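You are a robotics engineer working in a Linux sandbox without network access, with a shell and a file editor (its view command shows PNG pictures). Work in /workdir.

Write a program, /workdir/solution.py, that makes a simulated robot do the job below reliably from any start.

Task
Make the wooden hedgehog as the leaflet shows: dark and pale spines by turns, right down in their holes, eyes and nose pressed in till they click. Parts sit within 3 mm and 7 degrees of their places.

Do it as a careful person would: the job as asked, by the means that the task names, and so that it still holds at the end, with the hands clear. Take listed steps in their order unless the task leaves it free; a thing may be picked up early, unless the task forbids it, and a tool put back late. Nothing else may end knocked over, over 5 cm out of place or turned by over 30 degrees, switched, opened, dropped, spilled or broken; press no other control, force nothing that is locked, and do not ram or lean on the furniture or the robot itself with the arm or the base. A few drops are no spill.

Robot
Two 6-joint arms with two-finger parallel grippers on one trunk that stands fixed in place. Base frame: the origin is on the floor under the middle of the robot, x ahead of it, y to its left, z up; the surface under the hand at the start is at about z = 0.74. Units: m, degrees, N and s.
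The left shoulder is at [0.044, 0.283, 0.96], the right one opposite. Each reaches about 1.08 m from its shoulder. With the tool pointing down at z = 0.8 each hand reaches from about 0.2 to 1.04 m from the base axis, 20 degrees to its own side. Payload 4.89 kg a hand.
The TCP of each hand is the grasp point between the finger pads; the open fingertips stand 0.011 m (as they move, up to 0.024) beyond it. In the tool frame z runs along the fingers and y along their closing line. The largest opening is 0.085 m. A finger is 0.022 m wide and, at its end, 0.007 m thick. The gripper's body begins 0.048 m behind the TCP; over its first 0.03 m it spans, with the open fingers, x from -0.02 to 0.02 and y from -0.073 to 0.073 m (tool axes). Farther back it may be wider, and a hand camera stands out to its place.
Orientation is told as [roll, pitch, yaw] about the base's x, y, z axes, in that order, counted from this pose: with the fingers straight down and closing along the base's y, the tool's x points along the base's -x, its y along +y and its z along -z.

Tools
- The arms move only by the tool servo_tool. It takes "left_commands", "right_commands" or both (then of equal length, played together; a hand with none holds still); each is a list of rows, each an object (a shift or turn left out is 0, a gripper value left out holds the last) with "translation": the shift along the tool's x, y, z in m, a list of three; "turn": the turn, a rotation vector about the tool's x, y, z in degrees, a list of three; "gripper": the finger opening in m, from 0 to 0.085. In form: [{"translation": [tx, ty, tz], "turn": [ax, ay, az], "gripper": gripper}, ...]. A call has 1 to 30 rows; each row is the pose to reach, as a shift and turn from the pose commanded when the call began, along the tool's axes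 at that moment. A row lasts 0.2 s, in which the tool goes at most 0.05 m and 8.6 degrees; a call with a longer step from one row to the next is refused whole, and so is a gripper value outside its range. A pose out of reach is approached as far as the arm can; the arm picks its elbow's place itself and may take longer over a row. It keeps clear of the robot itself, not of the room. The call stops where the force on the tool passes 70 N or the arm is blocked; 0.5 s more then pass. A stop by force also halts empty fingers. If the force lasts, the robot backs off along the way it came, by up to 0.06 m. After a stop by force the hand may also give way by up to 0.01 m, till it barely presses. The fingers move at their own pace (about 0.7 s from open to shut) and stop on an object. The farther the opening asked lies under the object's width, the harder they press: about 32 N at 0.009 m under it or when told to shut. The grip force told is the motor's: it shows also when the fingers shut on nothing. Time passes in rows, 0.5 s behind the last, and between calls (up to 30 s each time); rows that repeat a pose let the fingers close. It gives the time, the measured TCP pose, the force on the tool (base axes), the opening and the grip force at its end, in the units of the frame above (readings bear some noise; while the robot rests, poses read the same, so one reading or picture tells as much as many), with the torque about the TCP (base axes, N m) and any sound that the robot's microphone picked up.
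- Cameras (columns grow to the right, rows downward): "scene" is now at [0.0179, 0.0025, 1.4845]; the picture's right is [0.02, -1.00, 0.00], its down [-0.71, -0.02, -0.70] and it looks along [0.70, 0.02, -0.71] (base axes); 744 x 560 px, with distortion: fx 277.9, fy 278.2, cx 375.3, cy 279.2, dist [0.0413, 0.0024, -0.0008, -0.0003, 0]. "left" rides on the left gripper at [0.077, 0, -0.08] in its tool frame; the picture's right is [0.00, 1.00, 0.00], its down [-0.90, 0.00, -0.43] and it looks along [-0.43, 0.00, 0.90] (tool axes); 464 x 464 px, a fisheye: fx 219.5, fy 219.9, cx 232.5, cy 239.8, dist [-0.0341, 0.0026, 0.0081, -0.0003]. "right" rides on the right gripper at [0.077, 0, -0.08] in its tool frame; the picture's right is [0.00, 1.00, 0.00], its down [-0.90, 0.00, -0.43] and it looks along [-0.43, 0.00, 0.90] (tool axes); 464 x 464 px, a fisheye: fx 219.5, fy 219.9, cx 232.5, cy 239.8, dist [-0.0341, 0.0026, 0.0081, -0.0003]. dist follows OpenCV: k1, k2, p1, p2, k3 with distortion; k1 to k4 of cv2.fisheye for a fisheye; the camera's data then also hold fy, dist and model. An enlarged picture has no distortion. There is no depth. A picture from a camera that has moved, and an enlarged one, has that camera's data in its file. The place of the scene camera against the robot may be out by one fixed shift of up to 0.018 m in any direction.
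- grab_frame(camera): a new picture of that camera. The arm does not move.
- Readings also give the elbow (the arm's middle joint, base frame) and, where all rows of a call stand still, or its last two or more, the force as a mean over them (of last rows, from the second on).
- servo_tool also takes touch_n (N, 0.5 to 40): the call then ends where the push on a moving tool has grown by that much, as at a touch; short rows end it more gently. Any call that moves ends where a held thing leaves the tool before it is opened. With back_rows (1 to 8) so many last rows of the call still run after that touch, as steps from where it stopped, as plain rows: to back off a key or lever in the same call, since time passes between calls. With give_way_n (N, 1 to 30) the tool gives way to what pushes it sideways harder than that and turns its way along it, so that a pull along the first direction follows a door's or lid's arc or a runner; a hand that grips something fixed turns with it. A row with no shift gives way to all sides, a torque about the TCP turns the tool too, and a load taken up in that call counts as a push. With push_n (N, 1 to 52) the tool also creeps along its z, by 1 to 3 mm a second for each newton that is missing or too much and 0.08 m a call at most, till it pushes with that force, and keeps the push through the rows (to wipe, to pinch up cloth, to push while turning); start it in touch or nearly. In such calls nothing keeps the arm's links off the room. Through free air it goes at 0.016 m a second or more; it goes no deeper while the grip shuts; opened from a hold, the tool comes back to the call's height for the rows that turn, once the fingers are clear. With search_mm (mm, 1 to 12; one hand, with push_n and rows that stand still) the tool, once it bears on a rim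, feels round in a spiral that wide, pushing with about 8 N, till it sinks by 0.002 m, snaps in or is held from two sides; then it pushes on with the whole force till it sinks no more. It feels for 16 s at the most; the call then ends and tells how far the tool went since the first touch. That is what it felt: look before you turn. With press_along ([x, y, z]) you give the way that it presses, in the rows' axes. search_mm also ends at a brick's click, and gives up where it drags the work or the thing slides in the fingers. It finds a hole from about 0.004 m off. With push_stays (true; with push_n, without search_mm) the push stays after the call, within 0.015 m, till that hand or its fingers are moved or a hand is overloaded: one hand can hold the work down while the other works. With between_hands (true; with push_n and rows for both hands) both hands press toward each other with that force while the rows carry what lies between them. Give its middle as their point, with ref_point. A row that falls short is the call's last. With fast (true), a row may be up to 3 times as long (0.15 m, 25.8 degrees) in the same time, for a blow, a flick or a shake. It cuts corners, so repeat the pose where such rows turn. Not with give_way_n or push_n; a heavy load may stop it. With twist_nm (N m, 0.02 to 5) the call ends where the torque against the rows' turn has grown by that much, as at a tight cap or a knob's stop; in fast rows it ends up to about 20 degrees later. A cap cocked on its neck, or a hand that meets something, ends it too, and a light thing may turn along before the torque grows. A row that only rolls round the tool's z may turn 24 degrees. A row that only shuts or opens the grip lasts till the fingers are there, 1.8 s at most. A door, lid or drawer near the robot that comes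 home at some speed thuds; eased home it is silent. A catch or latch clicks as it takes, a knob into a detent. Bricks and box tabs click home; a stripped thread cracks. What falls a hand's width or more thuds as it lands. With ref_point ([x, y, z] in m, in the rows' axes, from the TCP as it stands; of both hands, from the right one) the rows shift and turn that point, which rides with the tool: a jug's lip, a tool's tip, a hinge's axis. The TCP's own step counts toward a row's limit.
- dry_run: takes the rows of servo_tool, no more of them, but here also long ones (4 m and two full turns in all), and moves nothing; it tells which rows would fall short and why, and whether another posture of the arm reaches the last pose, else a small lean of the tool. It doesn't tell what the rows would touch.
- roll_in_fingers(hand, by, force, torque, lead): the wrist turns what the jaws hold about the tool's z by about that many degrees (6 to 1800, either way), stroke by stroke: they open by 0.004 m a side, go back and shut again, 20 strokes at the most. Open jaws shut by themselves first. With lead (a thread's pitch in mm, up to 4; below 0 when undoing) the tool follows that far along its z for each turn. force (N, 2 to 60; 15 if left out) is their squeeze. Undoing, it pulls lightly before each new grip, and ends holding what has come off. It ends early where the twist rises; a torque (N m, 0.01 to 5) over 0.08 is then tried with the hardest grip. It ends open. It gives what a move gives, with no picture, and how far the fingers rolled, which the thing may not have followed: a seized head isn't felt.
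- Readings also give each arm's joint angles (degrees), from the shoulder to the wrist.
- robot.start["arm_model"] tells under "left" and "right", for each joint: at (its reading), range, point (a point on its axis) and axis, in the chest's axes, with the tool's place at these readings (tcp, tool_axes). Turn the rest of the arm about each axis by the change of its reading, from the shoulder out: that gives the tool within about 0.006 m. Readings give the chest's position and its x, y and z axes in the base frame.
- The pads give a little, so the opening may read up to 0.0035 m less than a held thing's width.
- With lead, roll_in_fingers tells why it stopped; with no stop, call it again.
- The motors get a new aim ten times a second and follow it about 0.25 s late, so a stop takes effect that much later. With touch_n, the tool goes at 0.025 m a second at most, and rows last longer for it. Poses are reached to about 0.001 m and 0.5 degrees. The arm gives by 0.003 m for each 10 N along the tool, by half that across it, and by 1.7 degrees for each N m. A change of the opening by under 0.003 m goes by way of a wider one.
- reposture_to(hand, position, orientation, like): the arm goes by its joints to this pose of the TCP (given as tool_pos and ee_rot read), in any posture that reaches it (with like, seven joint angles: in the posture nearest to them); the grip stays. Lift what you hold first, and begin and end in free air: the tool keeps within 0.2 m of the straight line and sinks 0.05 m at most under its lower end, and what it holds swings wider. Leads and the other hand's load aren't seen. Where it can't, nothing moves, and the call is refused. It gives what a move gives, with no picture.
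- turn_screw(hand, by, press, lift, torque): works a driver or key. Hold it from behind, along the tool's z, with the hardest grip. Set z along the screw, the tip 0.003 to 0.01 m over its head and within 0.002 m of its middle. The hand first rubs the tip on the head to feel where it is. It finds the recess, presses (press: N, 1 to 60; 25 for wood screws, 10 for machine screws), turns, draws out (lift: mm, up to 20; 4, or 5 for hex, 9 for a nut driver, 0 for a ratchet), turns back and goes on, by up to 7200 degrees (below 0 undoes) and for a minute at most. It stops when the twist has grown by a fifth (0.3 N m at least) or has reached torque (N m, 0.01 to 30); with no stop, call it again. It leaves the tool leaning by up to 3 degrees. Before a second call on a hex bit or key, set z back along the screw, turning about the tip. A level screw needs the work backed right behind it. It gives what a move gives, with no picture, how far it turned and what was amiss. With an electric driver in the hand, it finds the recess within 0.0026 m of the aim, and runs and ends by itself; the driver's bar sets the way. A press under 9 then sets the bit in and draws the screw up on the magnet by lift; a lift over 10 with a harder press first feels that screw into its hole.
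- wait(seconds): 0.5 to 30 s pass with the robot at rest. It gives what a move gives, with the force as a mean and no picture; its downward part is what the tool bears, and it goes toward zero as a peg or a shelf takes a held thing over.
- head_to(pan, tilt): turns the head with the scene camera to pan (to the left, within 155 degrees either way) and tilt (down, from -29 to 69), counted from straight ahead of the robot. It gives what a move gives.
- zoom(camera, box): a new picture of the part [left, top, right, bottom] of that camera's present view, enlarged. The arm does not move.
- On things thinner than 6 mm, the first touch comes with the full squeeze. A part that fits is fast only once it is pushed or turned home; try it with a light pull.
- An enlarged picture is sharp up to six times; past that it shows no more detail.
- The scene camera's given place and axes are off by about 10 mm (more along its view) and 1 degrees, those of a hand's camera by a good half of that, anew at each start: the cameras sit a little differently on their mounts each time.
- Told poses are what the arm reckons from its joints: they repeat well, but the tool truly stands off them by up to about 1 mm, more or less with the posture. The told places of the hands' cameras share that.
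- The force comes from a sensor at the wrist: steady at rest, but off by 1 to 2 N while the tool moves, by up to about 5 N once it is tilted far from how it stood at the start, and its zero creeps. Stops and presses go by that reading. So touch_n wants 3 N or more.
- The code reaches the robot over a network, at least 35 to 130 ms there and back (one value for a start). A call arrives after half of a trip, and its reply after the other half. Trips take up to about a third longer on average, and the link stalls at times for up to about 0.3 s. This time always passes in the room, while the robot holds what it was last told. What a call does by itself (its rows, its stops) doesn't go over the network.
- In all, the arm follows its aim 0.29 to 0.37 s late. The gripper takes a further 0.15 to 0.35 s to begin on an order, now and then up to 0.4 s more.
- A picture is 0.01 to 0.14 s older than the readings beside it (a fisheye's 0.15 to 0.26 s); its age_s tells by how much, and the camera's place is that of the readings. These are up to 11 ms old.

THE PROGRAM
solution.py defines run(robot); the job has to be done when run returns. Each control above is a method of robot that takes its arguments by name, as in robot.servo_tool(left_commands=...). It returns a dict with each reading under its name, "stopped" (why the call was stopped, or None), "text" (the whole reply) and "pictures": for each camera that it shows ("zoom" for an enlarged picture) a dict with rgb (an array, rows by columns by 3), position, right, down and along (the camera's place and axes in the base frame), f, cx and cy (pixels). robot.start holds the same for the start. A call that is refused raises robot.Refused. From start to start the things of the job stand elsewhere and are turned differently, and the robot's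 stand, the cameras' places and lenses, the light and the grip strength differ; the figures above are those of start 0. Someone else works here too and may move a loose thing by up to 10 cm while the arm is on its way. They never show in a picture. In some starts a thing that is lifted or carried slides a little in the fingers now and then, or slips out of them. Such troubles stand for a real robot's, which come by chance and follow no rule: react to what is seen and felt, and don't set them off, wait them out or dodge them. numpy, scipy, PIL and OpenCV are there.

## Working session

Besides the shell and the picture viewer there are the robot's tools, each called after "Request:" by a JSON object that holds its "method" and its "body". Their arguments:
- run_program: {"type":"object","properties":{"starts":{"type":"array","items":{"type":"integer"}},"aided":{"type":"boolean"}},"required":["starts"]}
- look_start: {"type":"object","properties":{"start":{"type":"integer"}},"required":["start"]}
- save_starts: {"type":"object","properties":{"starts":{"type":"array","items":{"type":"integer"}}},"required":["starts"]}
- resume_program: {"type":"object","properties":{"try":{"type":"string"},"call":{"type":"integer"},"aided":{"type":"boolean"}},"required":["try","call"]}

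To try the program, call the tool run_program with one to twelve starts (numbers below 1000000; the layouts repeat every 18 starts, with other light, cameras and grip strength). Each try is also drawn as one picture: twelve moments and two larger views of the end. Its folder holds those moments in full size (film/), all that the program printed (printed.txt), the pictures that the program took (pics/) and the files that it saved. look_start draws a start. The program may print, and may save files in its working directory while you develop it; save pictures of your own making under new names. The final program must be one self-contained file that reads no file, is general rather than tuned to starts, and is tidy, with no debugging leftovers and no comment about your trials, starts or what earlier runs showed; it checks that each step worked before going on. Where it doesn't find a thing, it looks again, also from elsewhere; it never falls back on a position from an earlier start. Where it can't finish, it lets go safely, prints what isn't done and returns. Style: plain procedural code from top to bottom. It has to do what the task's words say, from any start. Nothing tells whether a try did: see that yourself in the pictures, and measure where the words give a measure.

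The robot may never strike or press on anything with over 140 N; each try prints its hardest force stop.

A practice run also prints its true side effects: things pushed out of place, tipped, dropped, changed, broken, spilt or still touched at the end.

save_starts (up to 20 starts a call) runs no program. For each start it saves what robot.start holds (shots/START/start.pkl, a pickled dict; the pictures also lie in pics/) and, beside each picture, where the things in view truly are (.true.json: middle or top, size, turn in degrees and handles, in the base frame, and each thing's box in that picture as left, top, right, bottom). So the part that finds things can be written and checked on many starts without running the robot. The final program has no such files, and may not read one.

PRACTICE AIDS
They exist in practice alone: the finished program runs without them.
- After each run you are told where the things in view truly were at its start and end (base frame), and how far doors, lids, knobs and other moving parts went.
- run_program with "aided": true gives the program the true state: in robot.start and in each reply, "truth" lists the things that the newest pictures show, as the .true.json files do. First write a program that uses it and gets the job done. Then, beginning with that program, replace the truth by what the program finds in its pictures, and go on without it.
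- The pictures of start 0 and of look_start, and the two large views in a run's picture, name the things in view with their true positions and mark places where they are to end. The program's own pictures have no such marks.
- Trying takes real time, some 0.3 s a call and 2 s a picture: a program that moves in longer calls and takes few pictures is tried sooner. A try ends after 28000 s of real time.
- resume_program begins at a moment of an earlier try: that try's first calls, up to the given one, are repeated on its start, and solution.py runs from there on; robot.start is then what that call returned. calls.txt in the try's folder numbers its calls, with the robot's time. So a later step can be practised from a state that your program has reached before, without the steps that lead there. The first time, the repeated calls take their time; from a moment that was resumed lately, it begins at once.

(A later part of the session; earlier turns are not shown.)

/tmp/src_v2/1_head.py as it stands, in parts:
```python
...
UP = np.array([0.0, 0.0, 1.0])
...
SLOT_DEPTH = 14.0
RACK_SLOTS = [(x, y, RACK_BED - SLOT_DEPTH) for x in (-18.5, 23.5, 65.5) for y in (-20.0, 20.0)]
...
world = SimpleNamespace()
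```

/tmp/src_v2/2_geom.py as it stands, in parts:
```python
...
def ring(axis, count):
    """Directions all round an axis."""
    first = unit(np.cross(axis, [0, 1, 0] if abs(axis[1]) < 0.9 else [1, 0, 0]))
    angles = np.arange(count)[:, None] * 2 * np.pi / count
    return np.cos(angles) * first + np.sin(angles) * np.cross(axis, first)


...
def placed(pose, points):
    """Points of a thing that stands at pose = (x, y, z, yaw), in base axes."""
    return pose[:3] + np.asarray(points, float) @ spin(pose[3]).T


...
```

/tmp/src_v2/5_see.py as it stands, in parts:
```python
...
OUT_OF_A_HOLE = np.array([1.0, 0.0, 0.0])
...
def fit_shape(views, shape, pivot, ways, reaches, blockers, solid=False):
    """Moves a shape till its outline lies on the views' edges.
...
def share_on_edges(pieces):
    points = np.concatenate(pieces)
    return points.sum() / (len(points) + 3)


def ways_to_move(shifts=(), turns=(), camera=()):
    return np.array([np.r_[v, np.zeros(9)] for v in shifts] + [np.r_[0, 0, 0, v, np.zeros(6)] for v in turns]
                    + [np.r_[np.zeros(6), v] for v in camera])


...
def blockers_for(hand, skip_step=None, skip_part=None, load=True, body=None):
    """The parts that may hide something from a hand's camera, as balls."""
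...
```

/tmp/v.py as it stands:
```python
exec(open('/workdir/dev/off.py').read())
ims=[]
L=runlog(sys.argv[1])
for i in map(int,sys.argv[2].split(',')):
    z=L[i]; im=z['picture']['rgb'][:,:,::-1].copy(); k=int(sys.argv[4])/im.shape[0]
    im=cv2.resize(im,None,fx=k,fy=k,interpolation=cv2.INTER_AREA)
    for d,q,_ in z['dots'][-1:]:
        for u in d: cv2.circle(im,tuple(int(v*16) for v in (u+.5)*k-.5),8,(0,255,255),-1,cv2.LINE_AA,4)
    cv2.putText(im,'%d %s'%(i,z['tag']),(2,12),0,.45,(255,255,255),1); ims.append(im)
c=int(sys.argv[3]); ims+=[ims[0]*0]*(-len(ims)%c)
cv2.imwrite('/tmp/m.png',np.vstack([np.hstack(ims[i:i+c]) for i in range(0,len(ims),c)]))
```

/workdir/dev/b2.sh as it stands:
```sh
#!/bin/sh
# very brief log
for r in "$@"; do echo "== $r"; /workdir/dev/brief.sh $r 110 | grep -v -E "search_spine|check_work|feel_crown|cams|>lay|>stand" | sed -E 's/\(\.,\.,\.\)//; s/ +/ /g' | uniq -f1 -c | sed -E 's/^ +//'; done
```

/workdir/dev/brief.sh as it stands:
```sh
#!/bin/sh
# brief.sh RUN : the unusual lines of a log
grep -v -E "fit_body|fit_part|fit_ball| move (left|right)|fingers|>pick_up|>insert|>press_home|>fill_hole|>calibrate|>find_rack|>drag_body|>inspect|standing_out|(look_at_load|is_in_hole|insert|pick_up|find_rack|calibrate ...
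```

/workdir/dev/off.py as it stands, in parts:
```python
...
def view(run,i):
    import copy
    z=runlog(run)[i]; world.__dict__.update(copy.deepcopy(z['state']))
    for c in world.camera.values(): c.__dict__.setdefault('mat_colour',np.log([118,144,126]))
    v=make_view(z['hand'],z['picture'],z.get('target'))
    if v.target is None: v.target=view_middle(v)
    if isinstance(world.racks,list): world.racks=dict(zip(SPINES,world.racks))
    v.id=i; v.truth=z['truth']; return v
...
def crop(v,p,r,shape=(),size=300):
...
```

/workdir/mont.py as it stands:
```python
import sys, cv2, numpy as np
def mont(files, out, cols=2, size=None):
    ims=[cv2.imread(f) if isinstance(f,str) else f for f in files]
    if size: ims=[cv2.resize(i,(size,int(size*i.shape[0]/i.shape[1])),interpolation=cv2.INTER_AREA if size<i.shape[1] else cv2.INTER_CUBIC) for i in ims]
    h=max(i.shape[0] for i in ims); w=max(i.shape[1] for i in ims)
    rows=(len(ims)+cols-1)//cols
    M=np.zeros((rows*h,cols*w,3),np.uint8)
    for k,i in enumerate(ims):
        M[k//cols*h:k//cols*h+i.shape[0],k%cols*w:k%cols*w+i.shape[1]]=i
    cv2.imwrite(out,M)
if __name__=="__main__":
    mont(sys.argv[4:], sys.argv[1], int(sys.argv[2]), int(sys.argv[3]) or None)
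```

Request:
{"method": "run_program", "body": {"starts": [228,229,231,232,233], "aided": true}}

```text
start 228: the program ran to its end; ended at 931 s after 507 calls; force stops 0; side effects: none; picture: runs/030_start228/film.png
truly, at the start (base frame, m): hedgehog body middle [0.744, 0.011, 0.77], turned 6.0 degrees; walnut spine middle [0.74, 0.195, 0.782], turned -90.0 degrees; maple spine middle [0.74, -0.175, 0.782], turned -90.0 degrees; walnut spine middle [0.74, 0.155, 0.782], turned -90.0 degrees; maple spine middle [0.74, -0.215, 0.782], turned -90.0 degrees; walnut spine middle [0.782, 0.195, 0.782], turned -90.0 degrees; maple spine middle [0.782, -0.175, 0.782], turned -90.0 degrees; walnut spine middle [0.782, 0.155, 0.782], turned -90.0 degrees; maple spine middle [0.782, -0.215, 0.782], turned -90.0 degrees; walnut spine middle [0.824, 0.195, 0.782], turned -90.0 degrees; maple spine middle [0.824, -0.175, 0.782], turned -90.0 degrees; walnut spine middle [0.824, 0.155, 0.782], turned -90.0 degrees; maple spine middle [0.824, -0.215, 0.782], turned -90.0 degrees; glass eye middle [0.601, 0.194, 0.75], turned 54.0 degrees; glass eye middle [0.646, 0.172, 0.75], turned -153.0 degrees; glass nose middle [0.716, -0.085, 0.752], turned -150.0 degrees
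truly, at the end (base frame, m): hedgehog body middle [0.74, 0.011, 0.77], turned 165.0 degrees; walnut spine middle [0.755, 0.037, 0.813], turned -160.0 degrees; maple spine middle [0.711, -0.017, 0.815], turned -87.0 degrees; walnut spine middle [0.74, -0.019, 0.813], turned -49.0 degrees; maple spine middle [0.749, 0.009, 0.819], turned -123.0 degrees; walnut spine middle [0.72, 0.016, 0.823], turned -58.0 degrees; maple spine middle [0.691, 0.025, 0.819], turned -116.0 degrees; walnut spine middle [0.685, -0.008, 0.812], turned -50.0 degrees; maple spine middle [0.729, 0.05, 0.815], turned -151.0 degrees; walnut spine middle [0.701, 0.055, 0.812], turned -110.0 degrees; maple spine middle [0.677, 0.056, 0.802], turned -164.0 degrees; walnut spine middle [0.667, 0.031, 0.807], turned -75.0 degrees; maple spine middle [0.663, 0.005, 0.802], turned -97.0 degrees; glass eye middle [0.774, -0.011, 0.777], turned 143.0 degrees; glass eye middle [0.781, 0.013, 0.777], turned 63.0 degrees; glass nose middle [0.807, -0.007, 0.769], turned 0.0 degrees
The hedgehog is built.
END filled 15 views 182 robot 931s real 1132s

start 229: the program ran to its end; ended at 1028 s after 538 calls; force stops 0; side effects: none; picture: runs/030_start229/film.png
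truly, at the start (base frame, m): hedgehog body middle [0.831, -0.107, 0.77], turned -111.0 degrees; walnut spine middle [0.79, 0.145, 0.782], turned -90.0 degrees; maple spine middle [0.79, -0.225, 0.782], turned -90.0 degrees; walnut spine middle [0.79, 0.105, 0.782], turned -90.0 degrees; maple spine middle [0.79, -0.265, 0.782], turned -90.0 degrees; walnut spine middle [0.832, 0.145, 0.782], turned -90.0 degrees; maple spine middle [0.832, -0.225, 0.782], turned -90.0 degrees; walnut spine middle [0.832, 0.105, 0.782], turned -90.0 degrees; maple spine middle [0.832, -0.265, 0.782], turned -90.0 degrees; walnut spine middle [0.874, 0.145, 0.782], turned -90.0 degrees; maple spine middle [0.874, -0.225, 0.782], turned -90.0 degrees; walnut spine middle [0.874, 0.105, 0.782], turned -90.0 degrees; maple spine middle [0.874, -0.265, 0.782], turned -90.0 degrees; glass eye middle [0.656, 0.141, 0.75], turned -144.0 degrees; glass eye middle [0.76, 0.223, 0.744], turned -143.0 degrees; glass nose middle [0.7, -0.174, 0.752], turned -127.0 degrees
truly, at the end (base frame, m): hedgehog body middle [0.746, -0.03, 0.77], turned 141.0 degrees; walnut spine middle [0.733, -0.057, 0.813], turned -37.0 degrees; maple spine middle [0.708, -0.043, 0.815], turned -109.0 degrees; walnut spine middle [0.77, -0.012, 0.813], turned 179.0 degrees; maple spine middle [0.753, -0.036, 0.819], turned -116.0 degrees; walnut spine middle [0.729, -0.016, 0.823], turned -80.0 degrees; maple spine middle [0.706, 0.002, 0.819], turned -134.0 degrees; walnut spine middle [0.687, -0.024, 0.812], turned -81.0 degrees; maple spine middle [0.751, 0.01, 0.815], turned -28.0 degrees; walnut spine middle [0.728, 0.026, 0.812], turned -134.0 degrees; maple spine middle [0.706, 0.036, 0.802], turned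 -6.0 degrees; walnut spine middle [0.687, 0.018, 0.807], turned -117.0 degrees; maple spine middle [0.672, -0.004, 0.802], turned -117.0 degrees; glass eye middle [0.784, -0.045, 0.777], turned 37.0 degrees; glass eye middle [0.768, -0.064, 0.777], turned -125.0 degrees; glass nose middle [0.799, -0.073, 0.769], turned 159.0 degrees
The hedgehog is built.
END filled 15 views 176 robot 1028s real 1238s

start 231: the program ran to its end; ended at 841 s after 483 calls; force stops 0; side effects: none; picture: runs/030_start231/film.png
truly, at the start (base frame, m): hedgehog body middle [0.741, 0.053, 0.77], turned 26.0 degrees; walnut spine middle [0.74, 0.195, 0.782], turned -90.0 degrees; maple spine middle [0.74, -0.175, 0.782], turned -90.0 degrees; walnut spine middle [0.74, 0.155, 0.782], turned -90.0 degrees; maple spine middle [0.74, -0.215, 0.782], turned -90.0 degrees; walnut spine middle [0.782, 0.195, 0.782], turned -90.0 degrees; maple spine middle [0.782, -0.175, 0.782], turned -90.0 degrees; walnut spine middle [0.782, 0.155, 0.782], turned -90.0 degrees; maple spine middle [0.782, -0.215, 0.782], turned -90.0 degrees; walnut spine middle [0.824, 0.195, 0.782], turned -90.0 degrees; maple spine middle [0.824, -0.175, 0.782], turned -90.0 degrees; walnut spine middle [0.824, 0.155, 0.782], turned -90.0 degrees; maple spine middle [0.824, -0.215, 0.782], turned -90.0 degrees; glass eye middle [0.651, 0.207, 0.75], turned -42.0 degrees; glass eye middle [0.606, 0.224, 0.75], turned -41.0 degrees; glass nose middle [0.63, -0.237, 0.752], turned 164.0 degrees
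truly, at the end (base frame, m): hedgehog body middle [0.727, 0.065, 0.77], turned -180.0 degrees; walnut spine middle [0.734, 0.036, 0.813], turned -145.0 degrees; maple spine middle [0.706, 0.03, 0.815], turned -72.0 degrees; walnut spine middle [0.735, 0.094, 0.813], turned -103.0 degrees; maple spine middle [0.736, 0.065, 0.819], turned -107.0 degrees; walnut spine middle [0.706, 0.065, 0.823], turned -40.0 degrees; maple spine middle [0.706, 0.099, 0.815], turned -102.0 degrees; walnut spine middle [0.678, 0.032, 0.812], turned -47.0 degrees; maple spine middle [0.676, 0.065, 0.819], turned -95.0 degrees; walnut spine middle [0.679, 0.097, 0.812], turned -95.0 degrees; maple spine middle [0.654, 0.091, 0.802], turned -149.0 degrees; walnut spine middle [0.651, 0.065, 0.807], turned -75.0 degrees; maple spine middle [0.654, 0.038, 0.802], turned -78.0 degrees; glass eye middle [0.766, 0.077, 0.777], turned -162.0 degrees; glass eye middle [0.766, 0.052, 0.777], turned 133.0 degrees; glass nose middle [0.796, 0.065, 0.769], turned -29.0 degrees
The hedgehog is built.
END filled 15 views 179 robot 841s real 1039s

start 232: the program ran to its end; ended at 1148 s after 585 calls; force stops 0; side effects: wj spine10 on the floor; picture: runs/030_start232/film.png
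truly, at the start (base frame, m): hedgehog body middle [0.791, 0.066, 0.77], turned 13.0 degrees; walnut spine middle [0.79, 0.195, 0.782], turned -90.0 degrees; maple spine middle [0.79, -0.175, 0.782], turned -90.0 degrees; walnut spine middle [0.79, 0.155, 0.782], turned -90.0 degrees; maple spine middle [0.79, -0.215, 0.782], turned -90.0 degrees; walnut spine middle [0.832, 0.195, 0.782], turned -90.0 degrees; maple spine middle [0.832, -0.175, 0.782], turned -90.0 degrees; walnut spine middle [0.832, 0.155, 0.782], turned -90.0 degrees; maple spine middle [0.832, -0.215, 0.782], turned -90.0 degrees; walnut spine middle [0.874, 0.195, 0.782], turned -90.0 degrees; maple spine middle [0.874, -0.175, 0.782], turned -90.0 degrees; walnut spine middle [0.874, 0.155, 0.782], turned -90.0 degrees; maple spine middle [0.874, -0.215, 0.782], turned -90.0 degrees; glass eye middle [0.735, 0.257, 0.75], turned -175.0 degrees; glass eye middle [0.659, 0.126, 0.75], turned -159.0 degrees; glass nose middle [0.716, -0.128, 0.752], turned -175.0 degrees
truly, at the end (base frame, m): hedgehog body middle [0.763, 0.042, 0.77], turned 175.0 degrees; walnut spine middle [0.768, 0.012, 0.813], turned -112.0 degrees; maple spine middle [0.739, 0.01, 0.815], turned -75.0 degrees; walnut spine middle [0.773, 0.071, 0.813], turned -151.0 degrees; maple spine middle [0.772, 0.041, 0.819], turned -98.0 degrees; walnut spine middle [0.742, 0.044, 0.823], turned -45.0 degrees; maple spine middle [0.712, 0.047, 0.819], turned -113.0 degrees; walnut spine middle [0.711, 0.014, 0.812], turned -48.0 degrees; maple spine middle [0.745, 0.078, 0.815], turned -142.0 degrees; walnut spine middle [0.718, 0.079, 0.812], turned -100.0 degrees; maple spine middle [0.757, -0.173, 0.764], turned 84.0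 degrees; walnut spine middle [0.269, 0.044, 0.006], turned 85.0 degrees; maple spine middle [0.688, 0.022, 0.802], turned -151.0 degrees; glass nose middle [0.832, 0.036, 0.769], turned 23.0 degrees; olive bowl middle [0.747, -0.384, 0.78], turned -98.0 degrees; bog oak bowl middle [0.742, -0.314, 0.78], turned -94.0 degrees
Traceback (most recent call last):
  File "solution.py", line 2164, in w
    try: return fn()
                ~~^^
  File "solution.py", line 2014, in make_hedgehog
    build()
    ~~~~~^^
  File "solution.py", line 1968, in build
    take_step(steps[0])
    ~~~~~~~~~^^^^^^^^^^
  File "solution.py", line 1951, in take_step
    if step not in world.filled and fill_hole(step):
                                    ~~~~~~~~~^^^^^^
  File "solution.py", line 2070, in w
    try: r = fn(*a, **k)
             ~~^^^^^^^^^
  File "solution.py", line 1932, in fill_hole
    if not carry_out(plan, step, entry):
           ~~~~~~~~~^^^^^^^^^^^^^^^^^^^
  File "solution.py", line 1897, in carry_out
    set_aside(plan.hand)
    ~~~~~~~~~^^^^^^^^^^^
  File "solution.py", line 1658, in set_aside
    if stand_up(hand, place) or not still_holds(hand):
       ~~~~~~~~^^^^^^^^^^^^^
  File "solution.py", line 2070, in w
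    try: r = fn(*a, **k)
             ~~^^^^^^^^^
  File "solution.py", line 1630, in stand_up
    move(hand, [lined_up(hand, rim + UP * 19, UP)], step=20)
                ~~~~~~~~^^^^^^^^^^^^^^^^^^^^^^^^^
  File "solution.py", line 1544, in lined_up
    axes = swing(axes @ world.held[hand].axis, axis) @ axes
                        ^^^^^^^^^^^^^^^^^^^^^
AttributeError: 'NoneType' object has no attribute 'axis'

The work had to stop: AttributeError("'NoneType' object has no attribute 'axis'")
Not done: part 13 (dark) is not in its hole; part 15 (pale) is not in its hole
END filled 13 views 178 robot 1148s real 1363s

start 233: the program ran to its end; ended at 1359 s after 690 calls; force stops 0; side effects: none; picture: runs/030_start233/film.png
truly, at the start (base frame, m): hedgehog body middle [0.802, -0.078, 0.77], turned -156.0 degrees; walnut spine middle [0.79, 0.145, 0.782], turned -90.0 degrees; maple spine middle [0.79, -0.225, 0.782], turned -90.0 degrees; walnut spine middle [0.79, 0.105, 0.782], turned -90.0 degrees; maple spine middle [0.79, -0.265, 0.782], turned -90.0 degrees; walnut spine middle [0.832, 0.145, 0.782], turned -90.0 degrees; maple spine middle [0.832, -0.225, 0.782], turned -90.0 degrees; walnut spine middle [0.832, 0.105, 0.782], turned -90.0 degrees; maple spine middle [0.832, -0.265, 0.782], turned -90.0 degrees; walnut spine middle [0.874, 0.145, 0.782], turned -90.0 degrees; maple spine middle [0.874, -0.225, 0.782], turned -90.0 degrees; walnut spine middle [0.874, 0.105, 0.782], turned -90.0 degrees; maple spine middle [0.874, -0.265, 0.782], turned -90.0 degrees; glass eye middle [0.667, 0.145, 0.75], turned 33.0 degrees; glass eye middle [0.706, 0.105, 0.745], turned 176.0 degrees; glass nose middle [0.712, -0.243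, 0.752], turned 91.0 degrees
truly, at the end (base frame, m): hedgehog body middle [0.751, -0.053, 0.77], turned 160.0 degrees; walnut spine middle [0.769, -0.028, 0.813], turned -65.0 degrees; maple spine middle [0.72, -0.077, 0.815], turned -94.0 degrees; walnut spine middle [0.749, -0.083, 0.813], turned -63.0 degrees; maple spine middle [0.759, -0.056, 0.819], turned -102.0 degrees; walnut spine middle [0.731, -0.046, 0.823], turned -65.0 degrees; maple spine middle [0.703, -0.036, 0.819], turned -83.0 degrees; walnut spine middle [0.694, -0.067, 0.812], turned -65.0 degrees; maple spine middle [0.743, -0.014, 0.815], turned -23.0 degrees; walnut spine middle [0.716, -0.006, 0.812], turned -59.0 degrees; maple spine middle [0.692, -0.003, 0.802], turned 107.0 degrees; walnut spine middle [0.68, -0.027, 0.807], turned -97.0 degrees; maple spine middle [0.673, -0.053, 0.802], turned -96.0 degrees; glass eye middle [0.792, -0.054, 0.777], turned 26.0 degrees; glass eye middle [0.783, -0.078, 0.777], turned -8.0 degrees; glass nose middle [0.816, -0.076, 0.769], turned -87.0 degrees
The hedgehog is built.
END filled 15 views 215 robot 1359s real 1616s
```

```bash
cd /workdir && dev/b2.sh 030_start232 | tail -45 | cut -c1-170; tail -60 runs/030_start232/log.txt | cut -c1-200
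```

```text
== 030_start232
1  92 inspect_bead -> nose[716.4 -126.3 17.0][0.0 0.0]
1  104 inspect_bead -> eye[658.7 125.5 14.0][0.0 0.0]
1  109 inspect_bead -> eye[734.7 256.4 14.0][0.0 0.0]
1  207 plan_drag () -> (ahead,ahead,ahead,ahead,ahead,left,left,left)
1  232 plan_drag () -> (left,left,left,ahead,ahead,ahead,left,left)
1  260 plan_drag () -> (ahead,ahead,ahead,left,left,left,left,left)
1  286 plan_drag () -> (left,left,left,left,left,left,left,left)
1  325 plan_drag () -> (left,left,left,left,back,back,back,back)
1  358 plan_drag () -> (back,back,back,back,back,back)
1  414 INJECTED DROP
1  424 reach_bottom right [764.2 42.7 55.2] [0.2 -0.0 1.0] 13.80 [0.1 -0.3 0.4] -> True
1  456 reach_bottom left [760.0 18.3 50.1] [0.2 -0.3 0.9] 13.80 [0.6 0.3 0.4] -> True
1  483 reach_bottom left [763.8 63.3 49.6] [0.2 0.2 0.9] 13.80 [0.1 0.7 1.2] -> True
1  507 reach_bottom left [740.7 42.8 58.9] [-0.0 0.0 1.0] 13.80 [0.3 0.9 0.9] -> True
1  543 reach_bottom right [739.4 18.8 51.8] [-0.1 -0.3 1.0] 13.80 [-0.7 -0.1 1.7] -> True
1  568 reach_bottom right [743.8 70.4 52.2] [-0.0 0.3 1.0] 13.80 [-0.3 1.1 -2.5] -> True
1  594 reach_bottom right [718.8 46.9 55.7] [-0.3 0.0 1.0] 13.80 [-1.5 1.1 0.0] -> True
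1  626 reach_bottom left [718.1 20.2 49.3] [-0.3 -0.2 0.9] 13.80 [-0.2 0.6 0.1] -> True
1  653 reach_bottom left [722.5 69.7 48.8] [-0.2 0.3 0.9] 13.80 [-0.6 2.2 1.0] -> True
1  672 INJECTED DROP
1  672 insert -> False
1  876 inspect_spine -> None
3  876 fill_hole -> False
1  899 reach_bottom right [701.1 28.4 42.2] [-0.5 -0.2 0.9] 13.80 [-2.2 1.3 0.3] -> True
1  918 INJECTED DROP
1  918 insert -> False
1  928 inspect_spine -> pale[878.8 -165.2 24.0][18.0 -72.0]
1  954 lay_down -> True
1  964 inspect_spine -> pale[728.7 -69.2 6.0][-45.2 -44.8]
1 1010 draw_out left [0.0 0.0 1.0] [0.3 1.7 0.5] -> True
1 1029 draw_out left [0.0 0.0 1.0] [-0.3 1.5 0.0] -> True
1 1048 draw_out left [0.0 0.0 1.0] [0.4 1.5 0.2] -> True
1 1050 stand_up -> False
1 1072 draw_out left [0.0 0.0 1.0] [-0.3 2.2 0.5] -> True
1 1091 draw_out left [0.0 0.0 1.0] [0.1 2.1 -0.2] -> True
1 1110 draw_out left [0.0 0.0 1.0] [0.5 1.7 -0.1] -> True
1 1112 stand_up -> False
1 1134 draw_out left [0.0 0.0 1.0] [-0.2 1.4 -0.2] -> True
1 1141 INJECTED DROP
1011    look_at_load left -> True
1014    move left [775.4 -212.1 63.9] R[-0.4 -37.8 0.2] off [0.2 -0.2 4.1] 0.47 F [-0.8 2.2 6.2] w 11.60  
1018    move left [774.6 -211.1 64.1] R[-0.4 -37.8 0.2] off [-0.1 0.0 4.3] 0.47 F [-0.9 2.1 6.7] w 11.60  
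1022    move left [774.1 -210.2 64.1] R[-0.5 -37.9 0.3] off [0.2 0.2 4.3] 0.60 F [0.0 2.7 6.1] w 11.60  
1029    draw_out left [0.0 0.0 1.0] [-0.3 1.5 0.0] -> True
1030     fit_part (v172) (pale[791.3 -213.3 65.2][-0.1 -0.2],0.92,0.87) by [0.2 0.2 -0.2] ERR [-0.8 -1.3 0.5] tilt 0/2
1030     fit_part (v172) (pale[791.3 -213.3 65.2][-0.1 -0.2],0.92,0.89) by [0.0 0.0 -0.0] ERR [-0.7 -1.3 0.5] tilt 0/2
1030    look_at_load left -> True
1033    move left [770.9 -212.1 63.9] R[0.2 -37.8 -0.1] off [-0.2 0.0 3.9] 0.44 F [-0.8 2.6 6.2] w 11.60  
1037    move left [770.4 -211.5 64.1] R[0.2 -37.8 -0.2] off [0.1 -0.0 4.1] 0.43 F [-0.9 2.3 6.6] w 11.60  
1041    move left [769.5 -211.5 64.1] R[0.2 -37.8 -0.1] off [0.0 -0.6 4.1] 0.44 F [-0.8 2.1 6.2] w 11.60  
1048    draw_out left [0.0 0.0 1.0] [0.4 1.5 0.2] -> True
1050   stand_up -> False
1050   >stand_up left pale[790.8 -213.2 32.0][0.0 0.0]
1053     fit_part (v173) (pale[790.6 -213.1 64.8][-0.3 0.2],0.91,0.88) by [0.1 -0.2 -0.0] ERR [-1.4 -1.1 1.0] tilt 0/2
1053     fit_part (v173) (pale[790.5 -213.1 64.8][-0.0 0.2],0.93,0.84) by [-0.2 0.0 0.0] ERR [-1.5 -1.0 1.0] tilt 0/2
1053     fit_part (v173) (pale[790.5 -213.1 64.8][0.3 0.2],0.93,0.84) by [-0.3 1.8 -0.0] ERR [-1.4 -1.0 1.1] tilt 0/2
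1053     fit_part (v173) (pale[790.6 -213.1 64.8][-0.0 0.2],0.91,0.88) by [0.2 -0.0 -0.0] ERR [-1.4 -1.1 1.1] tilt 0/2
1053    look_at_load left -> True
1056    move left [772.9 -212.0 64.1] R[-0.5 -37.7 0.3] off [-0.3 -0.1 4.1] 0.43 F [-0.9 3.0 6.1] w 11.60  
1060    move left [773.0 -211.3 63.8] R[-0.4 -37.7 0.2] off [0.4 -0.2 3.8] 0.38 F [-1.3 2.6 6.3] w 11.60  
1064    move left [771.8 -211.3 64.1] R[-0.4 -37.7 0.2] off [0.1 -0.5 4.1] 0.38 F [-0.7 3.2 6.1] w 11.60  
1072    draw_out left [0.0 0.0 1.0] [-0.3 2.2 0.5] -> True
1073     fit_part (v174) (pale[790.4 -213.1 65.3][-0.1 0.2],0.94,0.89) by [-0.1 0.2 0.3] ERR [-1.6 -1.1 0.5] tilt 0/2
1073     fit_part (v174) (pale[790.4 -213.1 65.3][-0.0 0.2],0.94,0.84) by [-0.1 0.0 0.0] ERR [-1.6 -1.1 0.5] tilt 0/2
1073     fit_part (v174) (pale[790.4 -213.1 65.3][-0.0 0.2],0.94,0.86) by [-0.1 2.1 0.2] ERR [-1.6 -1.1 0.5] tilt 0/2
1073     fit_part (v174) (pale[790.4 -213.1 65.3][-0.2 0.2],0.94,0.89) by [0.1 0.0 -0.0] ERR [-1.6 -1.1 0.5] tilt 0/2
1073    look_at_load left -> True
1076    move left [775.7 -212.2 64.3] R[0.1 -37.4 -0.1] off [0.4 -0.1 4.5] 0.27 F [-0.3 2.2 6.0] w 11.60  
1079    move left [774.5 -212.2 64.1] R[0.2 -37.3 -0.1] off [0.1 -0.3 4.3] 0.30 F [-1.4 2.5 5.8] w 11.60  
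1083    move left [773.5 -211.7 64.0] R[0.2 -37.3 -0.1] off [0.1 -0.1 4.2] 0.30 F [-1.2 2.6 5.9] w 11.60  
1091    draw_out left [0.0 0.0 1.0] [0.1 2.1 -0.2] -> True
1092     fit_part (v175) (pale[791.0 -213.1 64.8][0.3 0.2],0.93,0.86) by [-0.0 -0.3 -0.2] ERR [-1.0 -1.0 1.0] tilt 0/1
1092     fit_part (v175) (pale[790.9 -213.1 64.8][0.2 0.2],0.93,0.84) by [0.0 -0.0 -0.0] ERR [-1.0 -1.0 1.0] tilt 0/1
1092     fit_part (v175) (pale[790.9 -213.1 64.8][0.2 0.2],0.93,0.83) by [-0.1 1.7 -0.3] ERR [-1.1 -1.0 1.0] tilt 0/1
1092     fit_part (v175) (pale[791.0 -213.1 64.8][0.4 0.2],0.93,0.83) by [-0.1 -0.0 0.0] ERR [-0.9 -1.0 1.0] tilt 1/1
1092     fit_part (v175) (pale[791.0 -213.1 64.8][0.6 0.2],0.91,0.88) by [-0.2 -2.3 -0.2] ERR [-0.9 -1.0 1.1] tilt 1/1
1092     fit_part (v175) (pale[791.0 -213.1 64.8][0.3 0.2],0.93,0.87) by [0.1 -0.0 -0.1] ERR [-1.0 -1.0 1.0] tilt 0/1
1092    look_at_load left -> True
1095    move left [770.9 -211.5 64.2] R[-0.5 -37.8 0.3] off [-0.4 0.3 4.3] 0.58 F [-1.2 2.6 5.9] w 11.60  
1099    move left [770.2 -211.6 64.0] R[-0.5 -37.9 0.3] off [-0.3 -0.2 4.1] 0.66 F [-1.3 2.7 6.4] w 11.60  
1102    move left [769.3 -210.7 64.1] R[-0.5 -37.8 0.3] off [-0.3 0.2 4.2] 0.58 F [-0.9 2.7 6.7] w 11.60  
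1110    draw_out left [0.0 0.0 1.0] [0.5 1.7 -0.1] -> True
1112   stand_up -> False
1112   >stand_up left pale[791.0 -173.2 32.0][0.0 0.0]
1115     fit_part (v176) (pale[790.6 -172.7 64.9][-0.0 -0.1],0.94,0.95) by [-0.1 0.6 -0.1] ERR [-1.4 -0.7 0.1] tilt 0/1
1115     fit_part (v176) (pale[790.6 -172.7 64.9][0.1 -0.2],0.94,0.92) by [-0.1 0.0 0.0] ERR [-1.4 -0.7 0.2] tilt 0/1
1115    look_at_load left -> True
1118    move left [773.2 -173.1 64.1] R[0.0 -37.6 0.4] off [-0.5 -0.6 4.1] 0.42 F [-1.2 2.6 6.8] w 11.60  
1122    move left [772.9 -172.0 64.3] R[0.0 -37.6 0.3] off [-0.1 -0.3 4.3] 0.36 F [-0.4 2.4 6.8] w 11.60  
1126    move left [772.5 -171.1 64.1] R[-0.0 -37.5 0.4] off [-0.3 -0.4 4.1] 0.34 F [-0.9 2.6 6.6] w 11.60  
1134    draw_out left [0.0 0.0 1.0] [-0.2 1.4 -0.2] -> True
1135     fit_part (v177) (pale[790.9 -173.4 65.7][0.6 -0.2],0.93,0.85) by [-0.1 -0.5 0.3] ERR [-1.0 -1.4 0.9] tilt 1/1
1135     fit_part (v177) (pale[790.9 -173.4 65.7][0.6 -0.2],0.91,0.88) by [0.0 -0.1 0.0] ERR [-0.9 -1.4 1.0] tilt 1/1
1135    look_at_load left -> True
1138    move left [775.3 -172.2 63.8] R[0.0 -38.1 0.4] off [-0.0 -0.3 4.2] 0.38 F [-1.1 2.9 6.5] w 11.60  
1141    INJECTED DROP
1141    move left [774.9 -172.4 68.5] R[-0.1 -38.1 0.4] off [-0.4 -0.5 -0.1] 0.31 F [0.0 1.9 -0.5] w 0.00 the held thing left the tool 
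1143    move left [775.1 -171.1 60.2] R[-0.7 -37.6 0.8] off [0.5 0.2 0.6] 0.44 F [0.4 1.8 -0.2] w 0.00  
1148  cams [-2.1 -0.8 -5.0 -0.4 0.3 -0.3] [0.1 3.4 -4.9 0.0 -0.0 -0.0] [0.0 0.0 740.6] [0.0 0.0 740.6]
```

```bash
cd /workdir && python3 dev/v.py 030_start232 172,173,176,177 4 400; grep -h -A3 ">stand_up" runs/0[2-3]*/log.txt | grep -E ">stand_up (left|right) (pale|dark)" | wc -l; for f in runs/0[2-3]*/log.txt; do awk -v f=$f '/>stand_up (left|right) (pale|dark)/{on=1;n=0;s=$3" "$4" "$5} on&&/ move /{n++} on&&/ stand_up ->/{print f,s,n,$NF;on=0}' $f; done; sed -n 75,135p src/5_see.py; sed -n 185,305p src/5_see.py
```

```text
17
runs/020_start16/log.txt right pale[790.0 -214.6 12 False
runs/020_start16/log.txt right pale[790.0 -214.6 0 False
runs/020_start16/log.txt right pale[790.2 -174.6 0 False
runs/020_start16/log.txt right pale[790.0 -214.6 2 True
runs/021_start5/log.txt left dark[833.0 204.2 3 True
runs/023_start109/log.txt right pale[789.7 -165.7 8 True
runs/023_start115/log.txt right pale[791.7 -175.0 2 True
runs/030_start228/log.txt left dark[824.2 194.8 5 True
runs/030_start229/log.txt right dark[790.4 143.9 4 True
runs/030_start232/log.txt left pale[790.8 -213.2 9 False
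runs/030_start232/log.txt left pale[790.8 -213.2 9 False
runs/030_start233/log.txt right dark[874.8 145.7 21 False
runs/030_start233/log.txt left pale[790.1 -225.4 1 False
runs/030_start233/log.txt left pale[789.8 -265.4 1 False
runs/030_start233/log.txt left pale[790.1 -225.4 1 False
runs/030_start233/log.txt left pale[790.1 -225.4 3 True
    return view


def take_view(hand, centre, radius):
    """An enlarged picture of what lies within a radius of a point."""
    camera = world.camera[hand]
    tcp, axes = tool_pose(hand)
    sight = centre - tcp - axes @ camera.place
    local = (sight + radius * ring(unit(sight), 16)) @ axes @ camera.axes - camera.error[:3]
    angle = np.radians(angle_between(local, UP))[:, None]
    angle = angle * np.polyval([*camera.lens["dist"][::-1], 1], angle ** 2)
    rim = [camera.lens["cx"], camera.lens["cy"]] + camera.lens["f"] * angle * unit(local[:, :2])
    size = camera.lens["rgb"].shape[0]
    half = int(np.clip(np.ptp(rim, axis=0).max() / 2, 39, 0.4 * size))
    column, row = (int(v) for v in np.clip((rim.min(0) + rim.max(0)) / 2, half, size - half))
    reply = world.robot.zoom(camera=hand, box=[column - half, row - half, column + half, row + half])
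    return make_view(hand, reply["pictures"]["zoom"], centre)


def sight_line(bearing):
    return np.array([-np.sin(np.radians(bearing)), 0, np.cos(np.radians(bearing))])


def look_at(hand, point, radius, distance, yaw=0.0, pitch=0.0, bearing=15.0, opening=WIDE_OPEN):
    """Brings the camera to see a point `bearing` off the fingers' direction, and takes a view."""
    sight = sight_line(bearing)
    outward = unit(np.cross(point - ARM_ROOT * [1, SIDE[hand], 1], UP))
    for lean in range(0, 50, 5):
        axes = turn(outward * lean) @ tool_axes(yaw, pitch)
        tcp = point - axes @ (sight * distance + world.camera[hand].place)
        while clearance(tcp[None], axes[None], WIDE_OPEN, obstacles())[0] < 15:
            tcp = tcp - axes @ sight * 15
        if spare_reach(hand, tcp, axes) > 15:
            break
    travel(hand, tcp, axes, opening=None if world.held[hand] else opening)
    return take_view(hand, point, radius)


# ---------------------------------------------------------------- fitting shapes to pictures
# A shape is a list of convex pieces. Each is a cloud of points, with the change of colour
# that is expected outward across its outline (None for any change).

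FROM_WOOD_TO_MAT = np.array([-2.0, 2.0, 0.0])
OUT_OF_A_HOLE = np.array([1.0, 0.0, 0.0])
OFF_A_BEAD = np.array([0.0, 1.0, 0.0])


def contour(pixels, cloud, spacing):
    """Points of a convex cloud along its outline in a picture, and the outline's normals there."""
    order = cv2.convexHull(pixels.astype(np.float32), returnPoints=False)[:, 0]
    following = np.roll(order, -1)
    sides = pixels[following] - pixels[order]
    corners = np.r_[0, np.cumsum(length(sides))]
    stations = np.linspace(0, corners[-1], int(np.clip(corners[-1] / spacing, 20, 160)), endpoint=False)
    side = np.searchsorted(corners, stations, "right") - 1
    share = ((stations - corners[side]) / length(sides)[side])[:, None]
    points = cloud[order[side]] * (1 - share) + cloud[following[side]] * share
    return points, unit(sides[side])[:, ::-1] * [1, -1]


def hidden(place, points, blockers):


def moved(points, pivot, motion):
    return pivot + motion[:3] + (points - pivot) @ turn(motion[3:6]).T


def fit_shape(views, shape, pivot, ways, reaches, blockers, solid=False):
    """Moves a shape till its outline lies on the views' edges.

    Each row of `ways` is a likely motion: a shift, a turn about the pivot and a nudge of the camera.
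    Gives the motion, and for each piece how well the points of its visible outline lie on edges."""
    amounts = np.zeros(len(ways))
    for reach in reaches:
        reach = max(4, round(reach * max(pixels_per_mm(view, pivot) for view in views)))
        offsets = np.arange(-reach, reach + 0.1, 0.5)
        motion = amounts @ ways
        strengths, rates, owners = [], [], []
        for view in views:
            flat = [project(view, moved(cloud, pivot, motion), motion[6:]) for cloud, _ in shape]
            for index, (cloud, change) in enumerate(shape):
                points, normals = contour(flat[index], cloud, 4)
                pixels, *others = (project(view, moved(points, pivot, varied), varied[6:])
                                   for varied in [motion, *(motion + ways / 50)])
                seen = look_up(view.clear, pixels) > 0
                seen &= ~hidden(camera_of(view)[0], moved(points, pivot, motion), blockers)
                if solid:
                    hull = cv2.convexHull(flat[1 - index].astype(np.float32))
                    seen &= [cv2.pointPolygonTest(hull, tuple(pixel), True) < -1 for pixel in pixels]
                strengths.append(edge_strength(view, pixels, normals, change, offsets)[seen])
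                rates.append(50 * np.sum((others - pixels) * normals, axis=2).T[seen])
                owners += [index] * seen.sum()
        if len(owners) < 10:
            return amounts @ ways, [np.zeros(0)] * len(shape)
        step, on_edge = best_amounts(np.concatenate(strengths), offsets, np.concatenate(rates), amounts)
        amounts = amounts + step
    return amounts @ ways, [on_edge[np.equal(owners, index)] for index in range(len(shape))]


def share_on_edges(pieces):
    points = np.concatenate(pieces)
    return points.sum() / (len(points) + 3)


def ways_to_move(shifts=(), turns=(), camera=()):
    return np.array([np.r_[v, np.zeros(9)] for v in shifts] + [np.r_[0, 0, 0, v, np.zeros(6)] for v in turns]
                    + [np.r_[np.zeros(6), v] for v in camera])


def globe(count):
    height = np.linspace(-1, 1, count)
    angle = np.arange(count) * np.pi * (3 - np.sqrt(5))
    return np.c_[np.sqrt(1 - height ** 2) * np.cos(angle), np.sqrt(1 - height ** 2) * np.sin(angle), height]


@cache
def body_cloud():
    cloud = np.concatenate([centre + globe(count) * half for (centre, half), count in zip(BODY_LUMPS, (5000, 1000))])
    return cloud[cloud[:, 2] > 0]


def rack_cloud():
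    return grid((-1, 1), (-1, 1), (0, 1)) * [*RACK_HALF, RACK_HEIGHT]


def body_shape(body):
    """The body's outline and its empty holes."""
    shape = [(placed(body, body_cloud()), FROM_WOOD_TO_MAT)]
    for step, kind in enumerate(KINDS):
        if step not in world.filled:
            rim, axis = hole_place(step, body)
            shape.append((rim + HOLE_RADIUS[kind] * ring(axis, 48), OUT_OF_A_HOLE))
    return shape


def part_shape(part):
    """The tenon or stem, and the head."""
    def turned(profile):
        return np.concatenate([part.foot + part.axis * station + radius * ring(part.axis, 36)
                               for station, radius in profile])
    if part.kind in SPINES:
        outline = SPINE_PROFILE - [0, EDGE_SHADE]
        return [(turned(outline[:3]), None), (turned(outline[3:]), None)]
    return [(turned([(0, STEM_RADIUS - 0.5), (0.5, STEM_RADIUS), (10, STEM_RADIUS)]), None),
            (middle_of(part) + DARK_RADIUS[part.kind] * globe(1000), OFF_A_BEAD)]


def blockers_for(hand, skip_step=None, skip_part=None, load=True, body=None):
    """The parts that may hide something from a hand's camera, as balls."""
    body = world.body if body is None else body
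    parts = [seated_part(step, body) for step in world.filled if step != skip_step]
    parts += [part for part in world.parts if part is not skip_part]
    if load and world.held[hand]:
        parts.append(in_room(world.held[hand], *tool_pose(hand)))
    return np.concatenate([np.zeros((0, 4))] + [part_balls(part) for part in parts])


def fit_body(views, body, slack, height_slack=0.7, camera=()):
    """The body's pose near a guess, how well it fits (0 to 1), and the nudge that the camera wants."""
    pivot = placed(body, [10, 0, 40])
    ways = ways_to_move(np.diag([slack, slack, height_slack]), [UP * slack], camera)
    blockers = blockers_for(views[0].hand, body=body)
    motion, pieces = fit_shape(views, body_shape(body), pivot, ways, (2 * slack, 1.2, 0.6), blockers)
    return np.r_[moved(body[:3], pivot, motion), body[3] + motion[5]], share_on_edges(pieces), motion[6:]


def fit_part(views, part, ways, reach, blockers, pivot=None):
    """A part's place near a guess, and how well its tenon and its head fit (0 to 1)."""
    pivot = middle_of(part) if pivot is None else pivot
    motion, pieces = fit_shape(views, part_shape(part), pivot, ways, (reach, reach / 2, 0.8), blockers, solid=True)
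    found = make_part(part.kind, moved(part.foot, pivot, motion), turn(motion[3:6]) @ part.axis)
    return found, share_on_edges(pieces[:1]), share_on_edges(pieces[1:])


def fit_ball(views, bead, shifts, blockers):
    """A bead's place near a guess, told by its ball alone, and how well that fits (0 to 1)."""
    reaches = (2 * length(shifts).max(), 1.5, 0.8)
    motion, pieces = fit_shape(views, part_shape(bead)[1:], bead.foot, ways_to_move(shifts), reaches, blockers)
    return make_part(bead.kind, bead.foot + motion[:3], bead.axis), share_on_edges(pieces)


def search_on_mat(view, cloud, warmth, centre, span, yaws):
```

View /tmp/m.png

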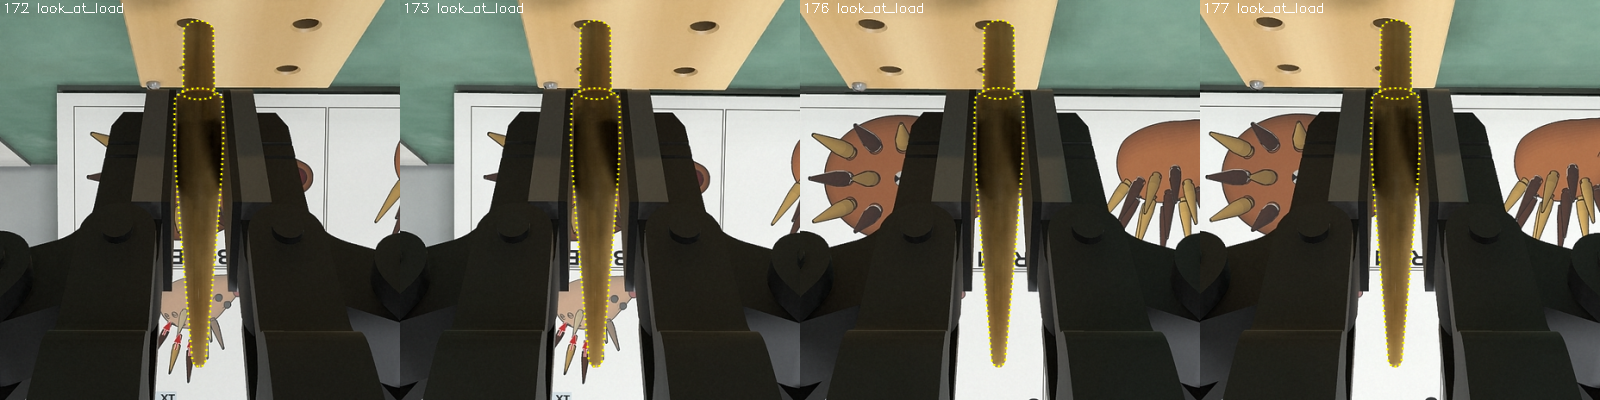

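```bash
cd /workdir && cat > /tmp/i3.py <<'E'
exec(open('/workdir/dev/off.py').read())
ims=[]
for run,ids,kind in (('030_start232',(172,176),'pale'),):
  for i in ids:
    v=view(run,i); rack=world.racks[kind]; print(rack)
    for slot in RACK_SLOTS[:4]:
      out=[]
      for R in (4.1,4.4,4.7,5.0):
        rim=placed(rack,slot)+UP*SLOT_DEPTH
        shape=[(rim+R*ring(UP,48),OUT_OF_A_HOLE)]
        m,p=fit_shape([v],shape,rim,ways_to_move(np.eye(3)[:2]*3),(5,2,1),blockers_for(v.hand))
        out.append('%s %.2f'%(m[:2],share_on_edges(p)))
        if R==4.4: ims.append(crop(v,rim,12,[(shape[0][0]+m[:3],0)],size=200))
      print(rim,out)
cv2.imwrite('/tmp/m.png',np.hstack(ims))
E
python3 /tmp/i3.py; dev/b2.sh 030_start233 | grep -v reach_bottom | tail -42 | cut -c1-130
```

```text
[ 809.4  -193.32    0.     -0.22]
[ 790.82 -213.24   18.  ] ['[0. 0.] 0.00', '[0. 0.] 0.00', '[0. 0.] 0.00', '[0. 0.] 0.00']
[ 790.97 -173.24   18.  ] ['[0. 0.] 0.00', '[0. 0.] 0.00', '[0. 0.] 0.00', '[0. 0.] 0.00']
[ 832.82 -213.41   18.  ] ['[0. 0.] 0.00', '[0. 0.] 0.00', '[0. 0.] 0.00', '[0. 0.] 0.00']
[ 832.97 -173.41   18.  ] ['[-3.32 -2.8 ] 0.87', '[-3.31 -2.76] 0.87', '[-2.25 -1.75] 0.61', '[-1.82 -2.32] 0.78']
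[ 809.4  -193.32    0.     -0.22]
[ 790.82 -213.24   18.  ] ['[0. 0.] 0.00', '[0. 0.] 0.00', '[0. 0.] 0.00', '[0. 0.] 0.00']
[ 790.97 -173.24   18.  ] ['[0. 0.] 0.00', '[0. 0.] 0.00', '[0. 0.] 0.00', '[0. 0.] 0.00']
[ 832.82 -213.41   18.  ] ['[-3.59 -1.86] 0.87', '[-3.59 -1.85] 0.87', '[-2.33 -1.51] 0.61', '[-2.06 -2.09] 0.78']
[ 832.97 -173.41   18.  ] ['[0. 0.] 0.00', '[0. 0.] 0.00', '[0. 0.] 0.00', '[0. 0.] 0.00']
1  89 inspect_bead -> nose[711.8 -243.5 17.0][0.0 0.0]
1  102 inspect_bead -> eye[667.3 146.1 14.0][0.0 0.0]
1  107 inspect_bead -> eye[706.2 110.4 6.0][-6.9 76.0]
1  126 lay_down -> True
1  136 inspect_bead -> eye[729.4 20.8 6.0][-43.2 44.3]
1  166 stand_up -> True
1  267 plan_drag () -> (ahead,ahead,right,right,right,right,right,right)
2  290 plan_drag () -> (ahead,right,right,right,right,right,right,right)
1  336 plan_drag () -> (right,right,right,right,right,right,back,back)
1  367 plan_drag () -> (right,back,back,back,back,back,back,back)
1  392 plan_drag () -> (back,back,back,back,back,back,back,back)
1  418 plan_drag () -> (back,back,right,back,back,back,back,back)
1  445 plan_drag () -> (back,back,back,back,back,back,left)
1  465 plan_drag () -> (left,back,back)
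1  677 INJECTED DROP
1  736 INJECTED DROP
1  736 insert -> False
1  749 inspect_spine -> dark[773.4 109.5 24.0][-19.9 70.1]
1  776 lay_down -> True
1  795 inspect_spine -> dark[706.4 -140.4 6.0][45.4 -44.6]
1  838 draw_out right [0.0 0.0 1.0] [0.3 0.9 0.8] -> True
1  857 draw_out right [0.0 0.0 1.0] [0.6 0.4 -0.3] -> True
1  868 INJECTED DROP
1  872 stand_up -> False
1  895 inspect_spine -> dark[925.7 135.6 6.0][5.2 -84.8]
1  920 lay_down -> True
1  936 inspect_spine -> dark[706.7 -140.1 6.0][44.6 -45.4]
1  945 pick_up -> False
1  956 inspect_spine -> dark[757.3 -159.1 6.0][51.0 -39.0]
1  980 lay_down -> True
1  991 inspect_spine -> dark[689.9 -118.9 6.0][-0.3 -89.7]
1 1110 INJECTED DROP
1 1110 insert -> False
1 1125 inspect_spine -> pale[763.0 -168.9 6.0][-31.7 58.3]
1 1150 lay_down -> True
1 1159 inspect_spine -> pale[687.9 -121.6 6.0][-45.6 -44.4]
3 1186 stand_up -> False
1 1204 lay_down -> True
1 1221 inspect_spine -> pale[723.5 -142.1 6.0][86.8 -3.2]
1 1248 lay_down -> True
1 1263 inspect_spine -> pale[687.5 61.7 6.0][-0.1 89.9]
1 1300 stand_up -> True
```

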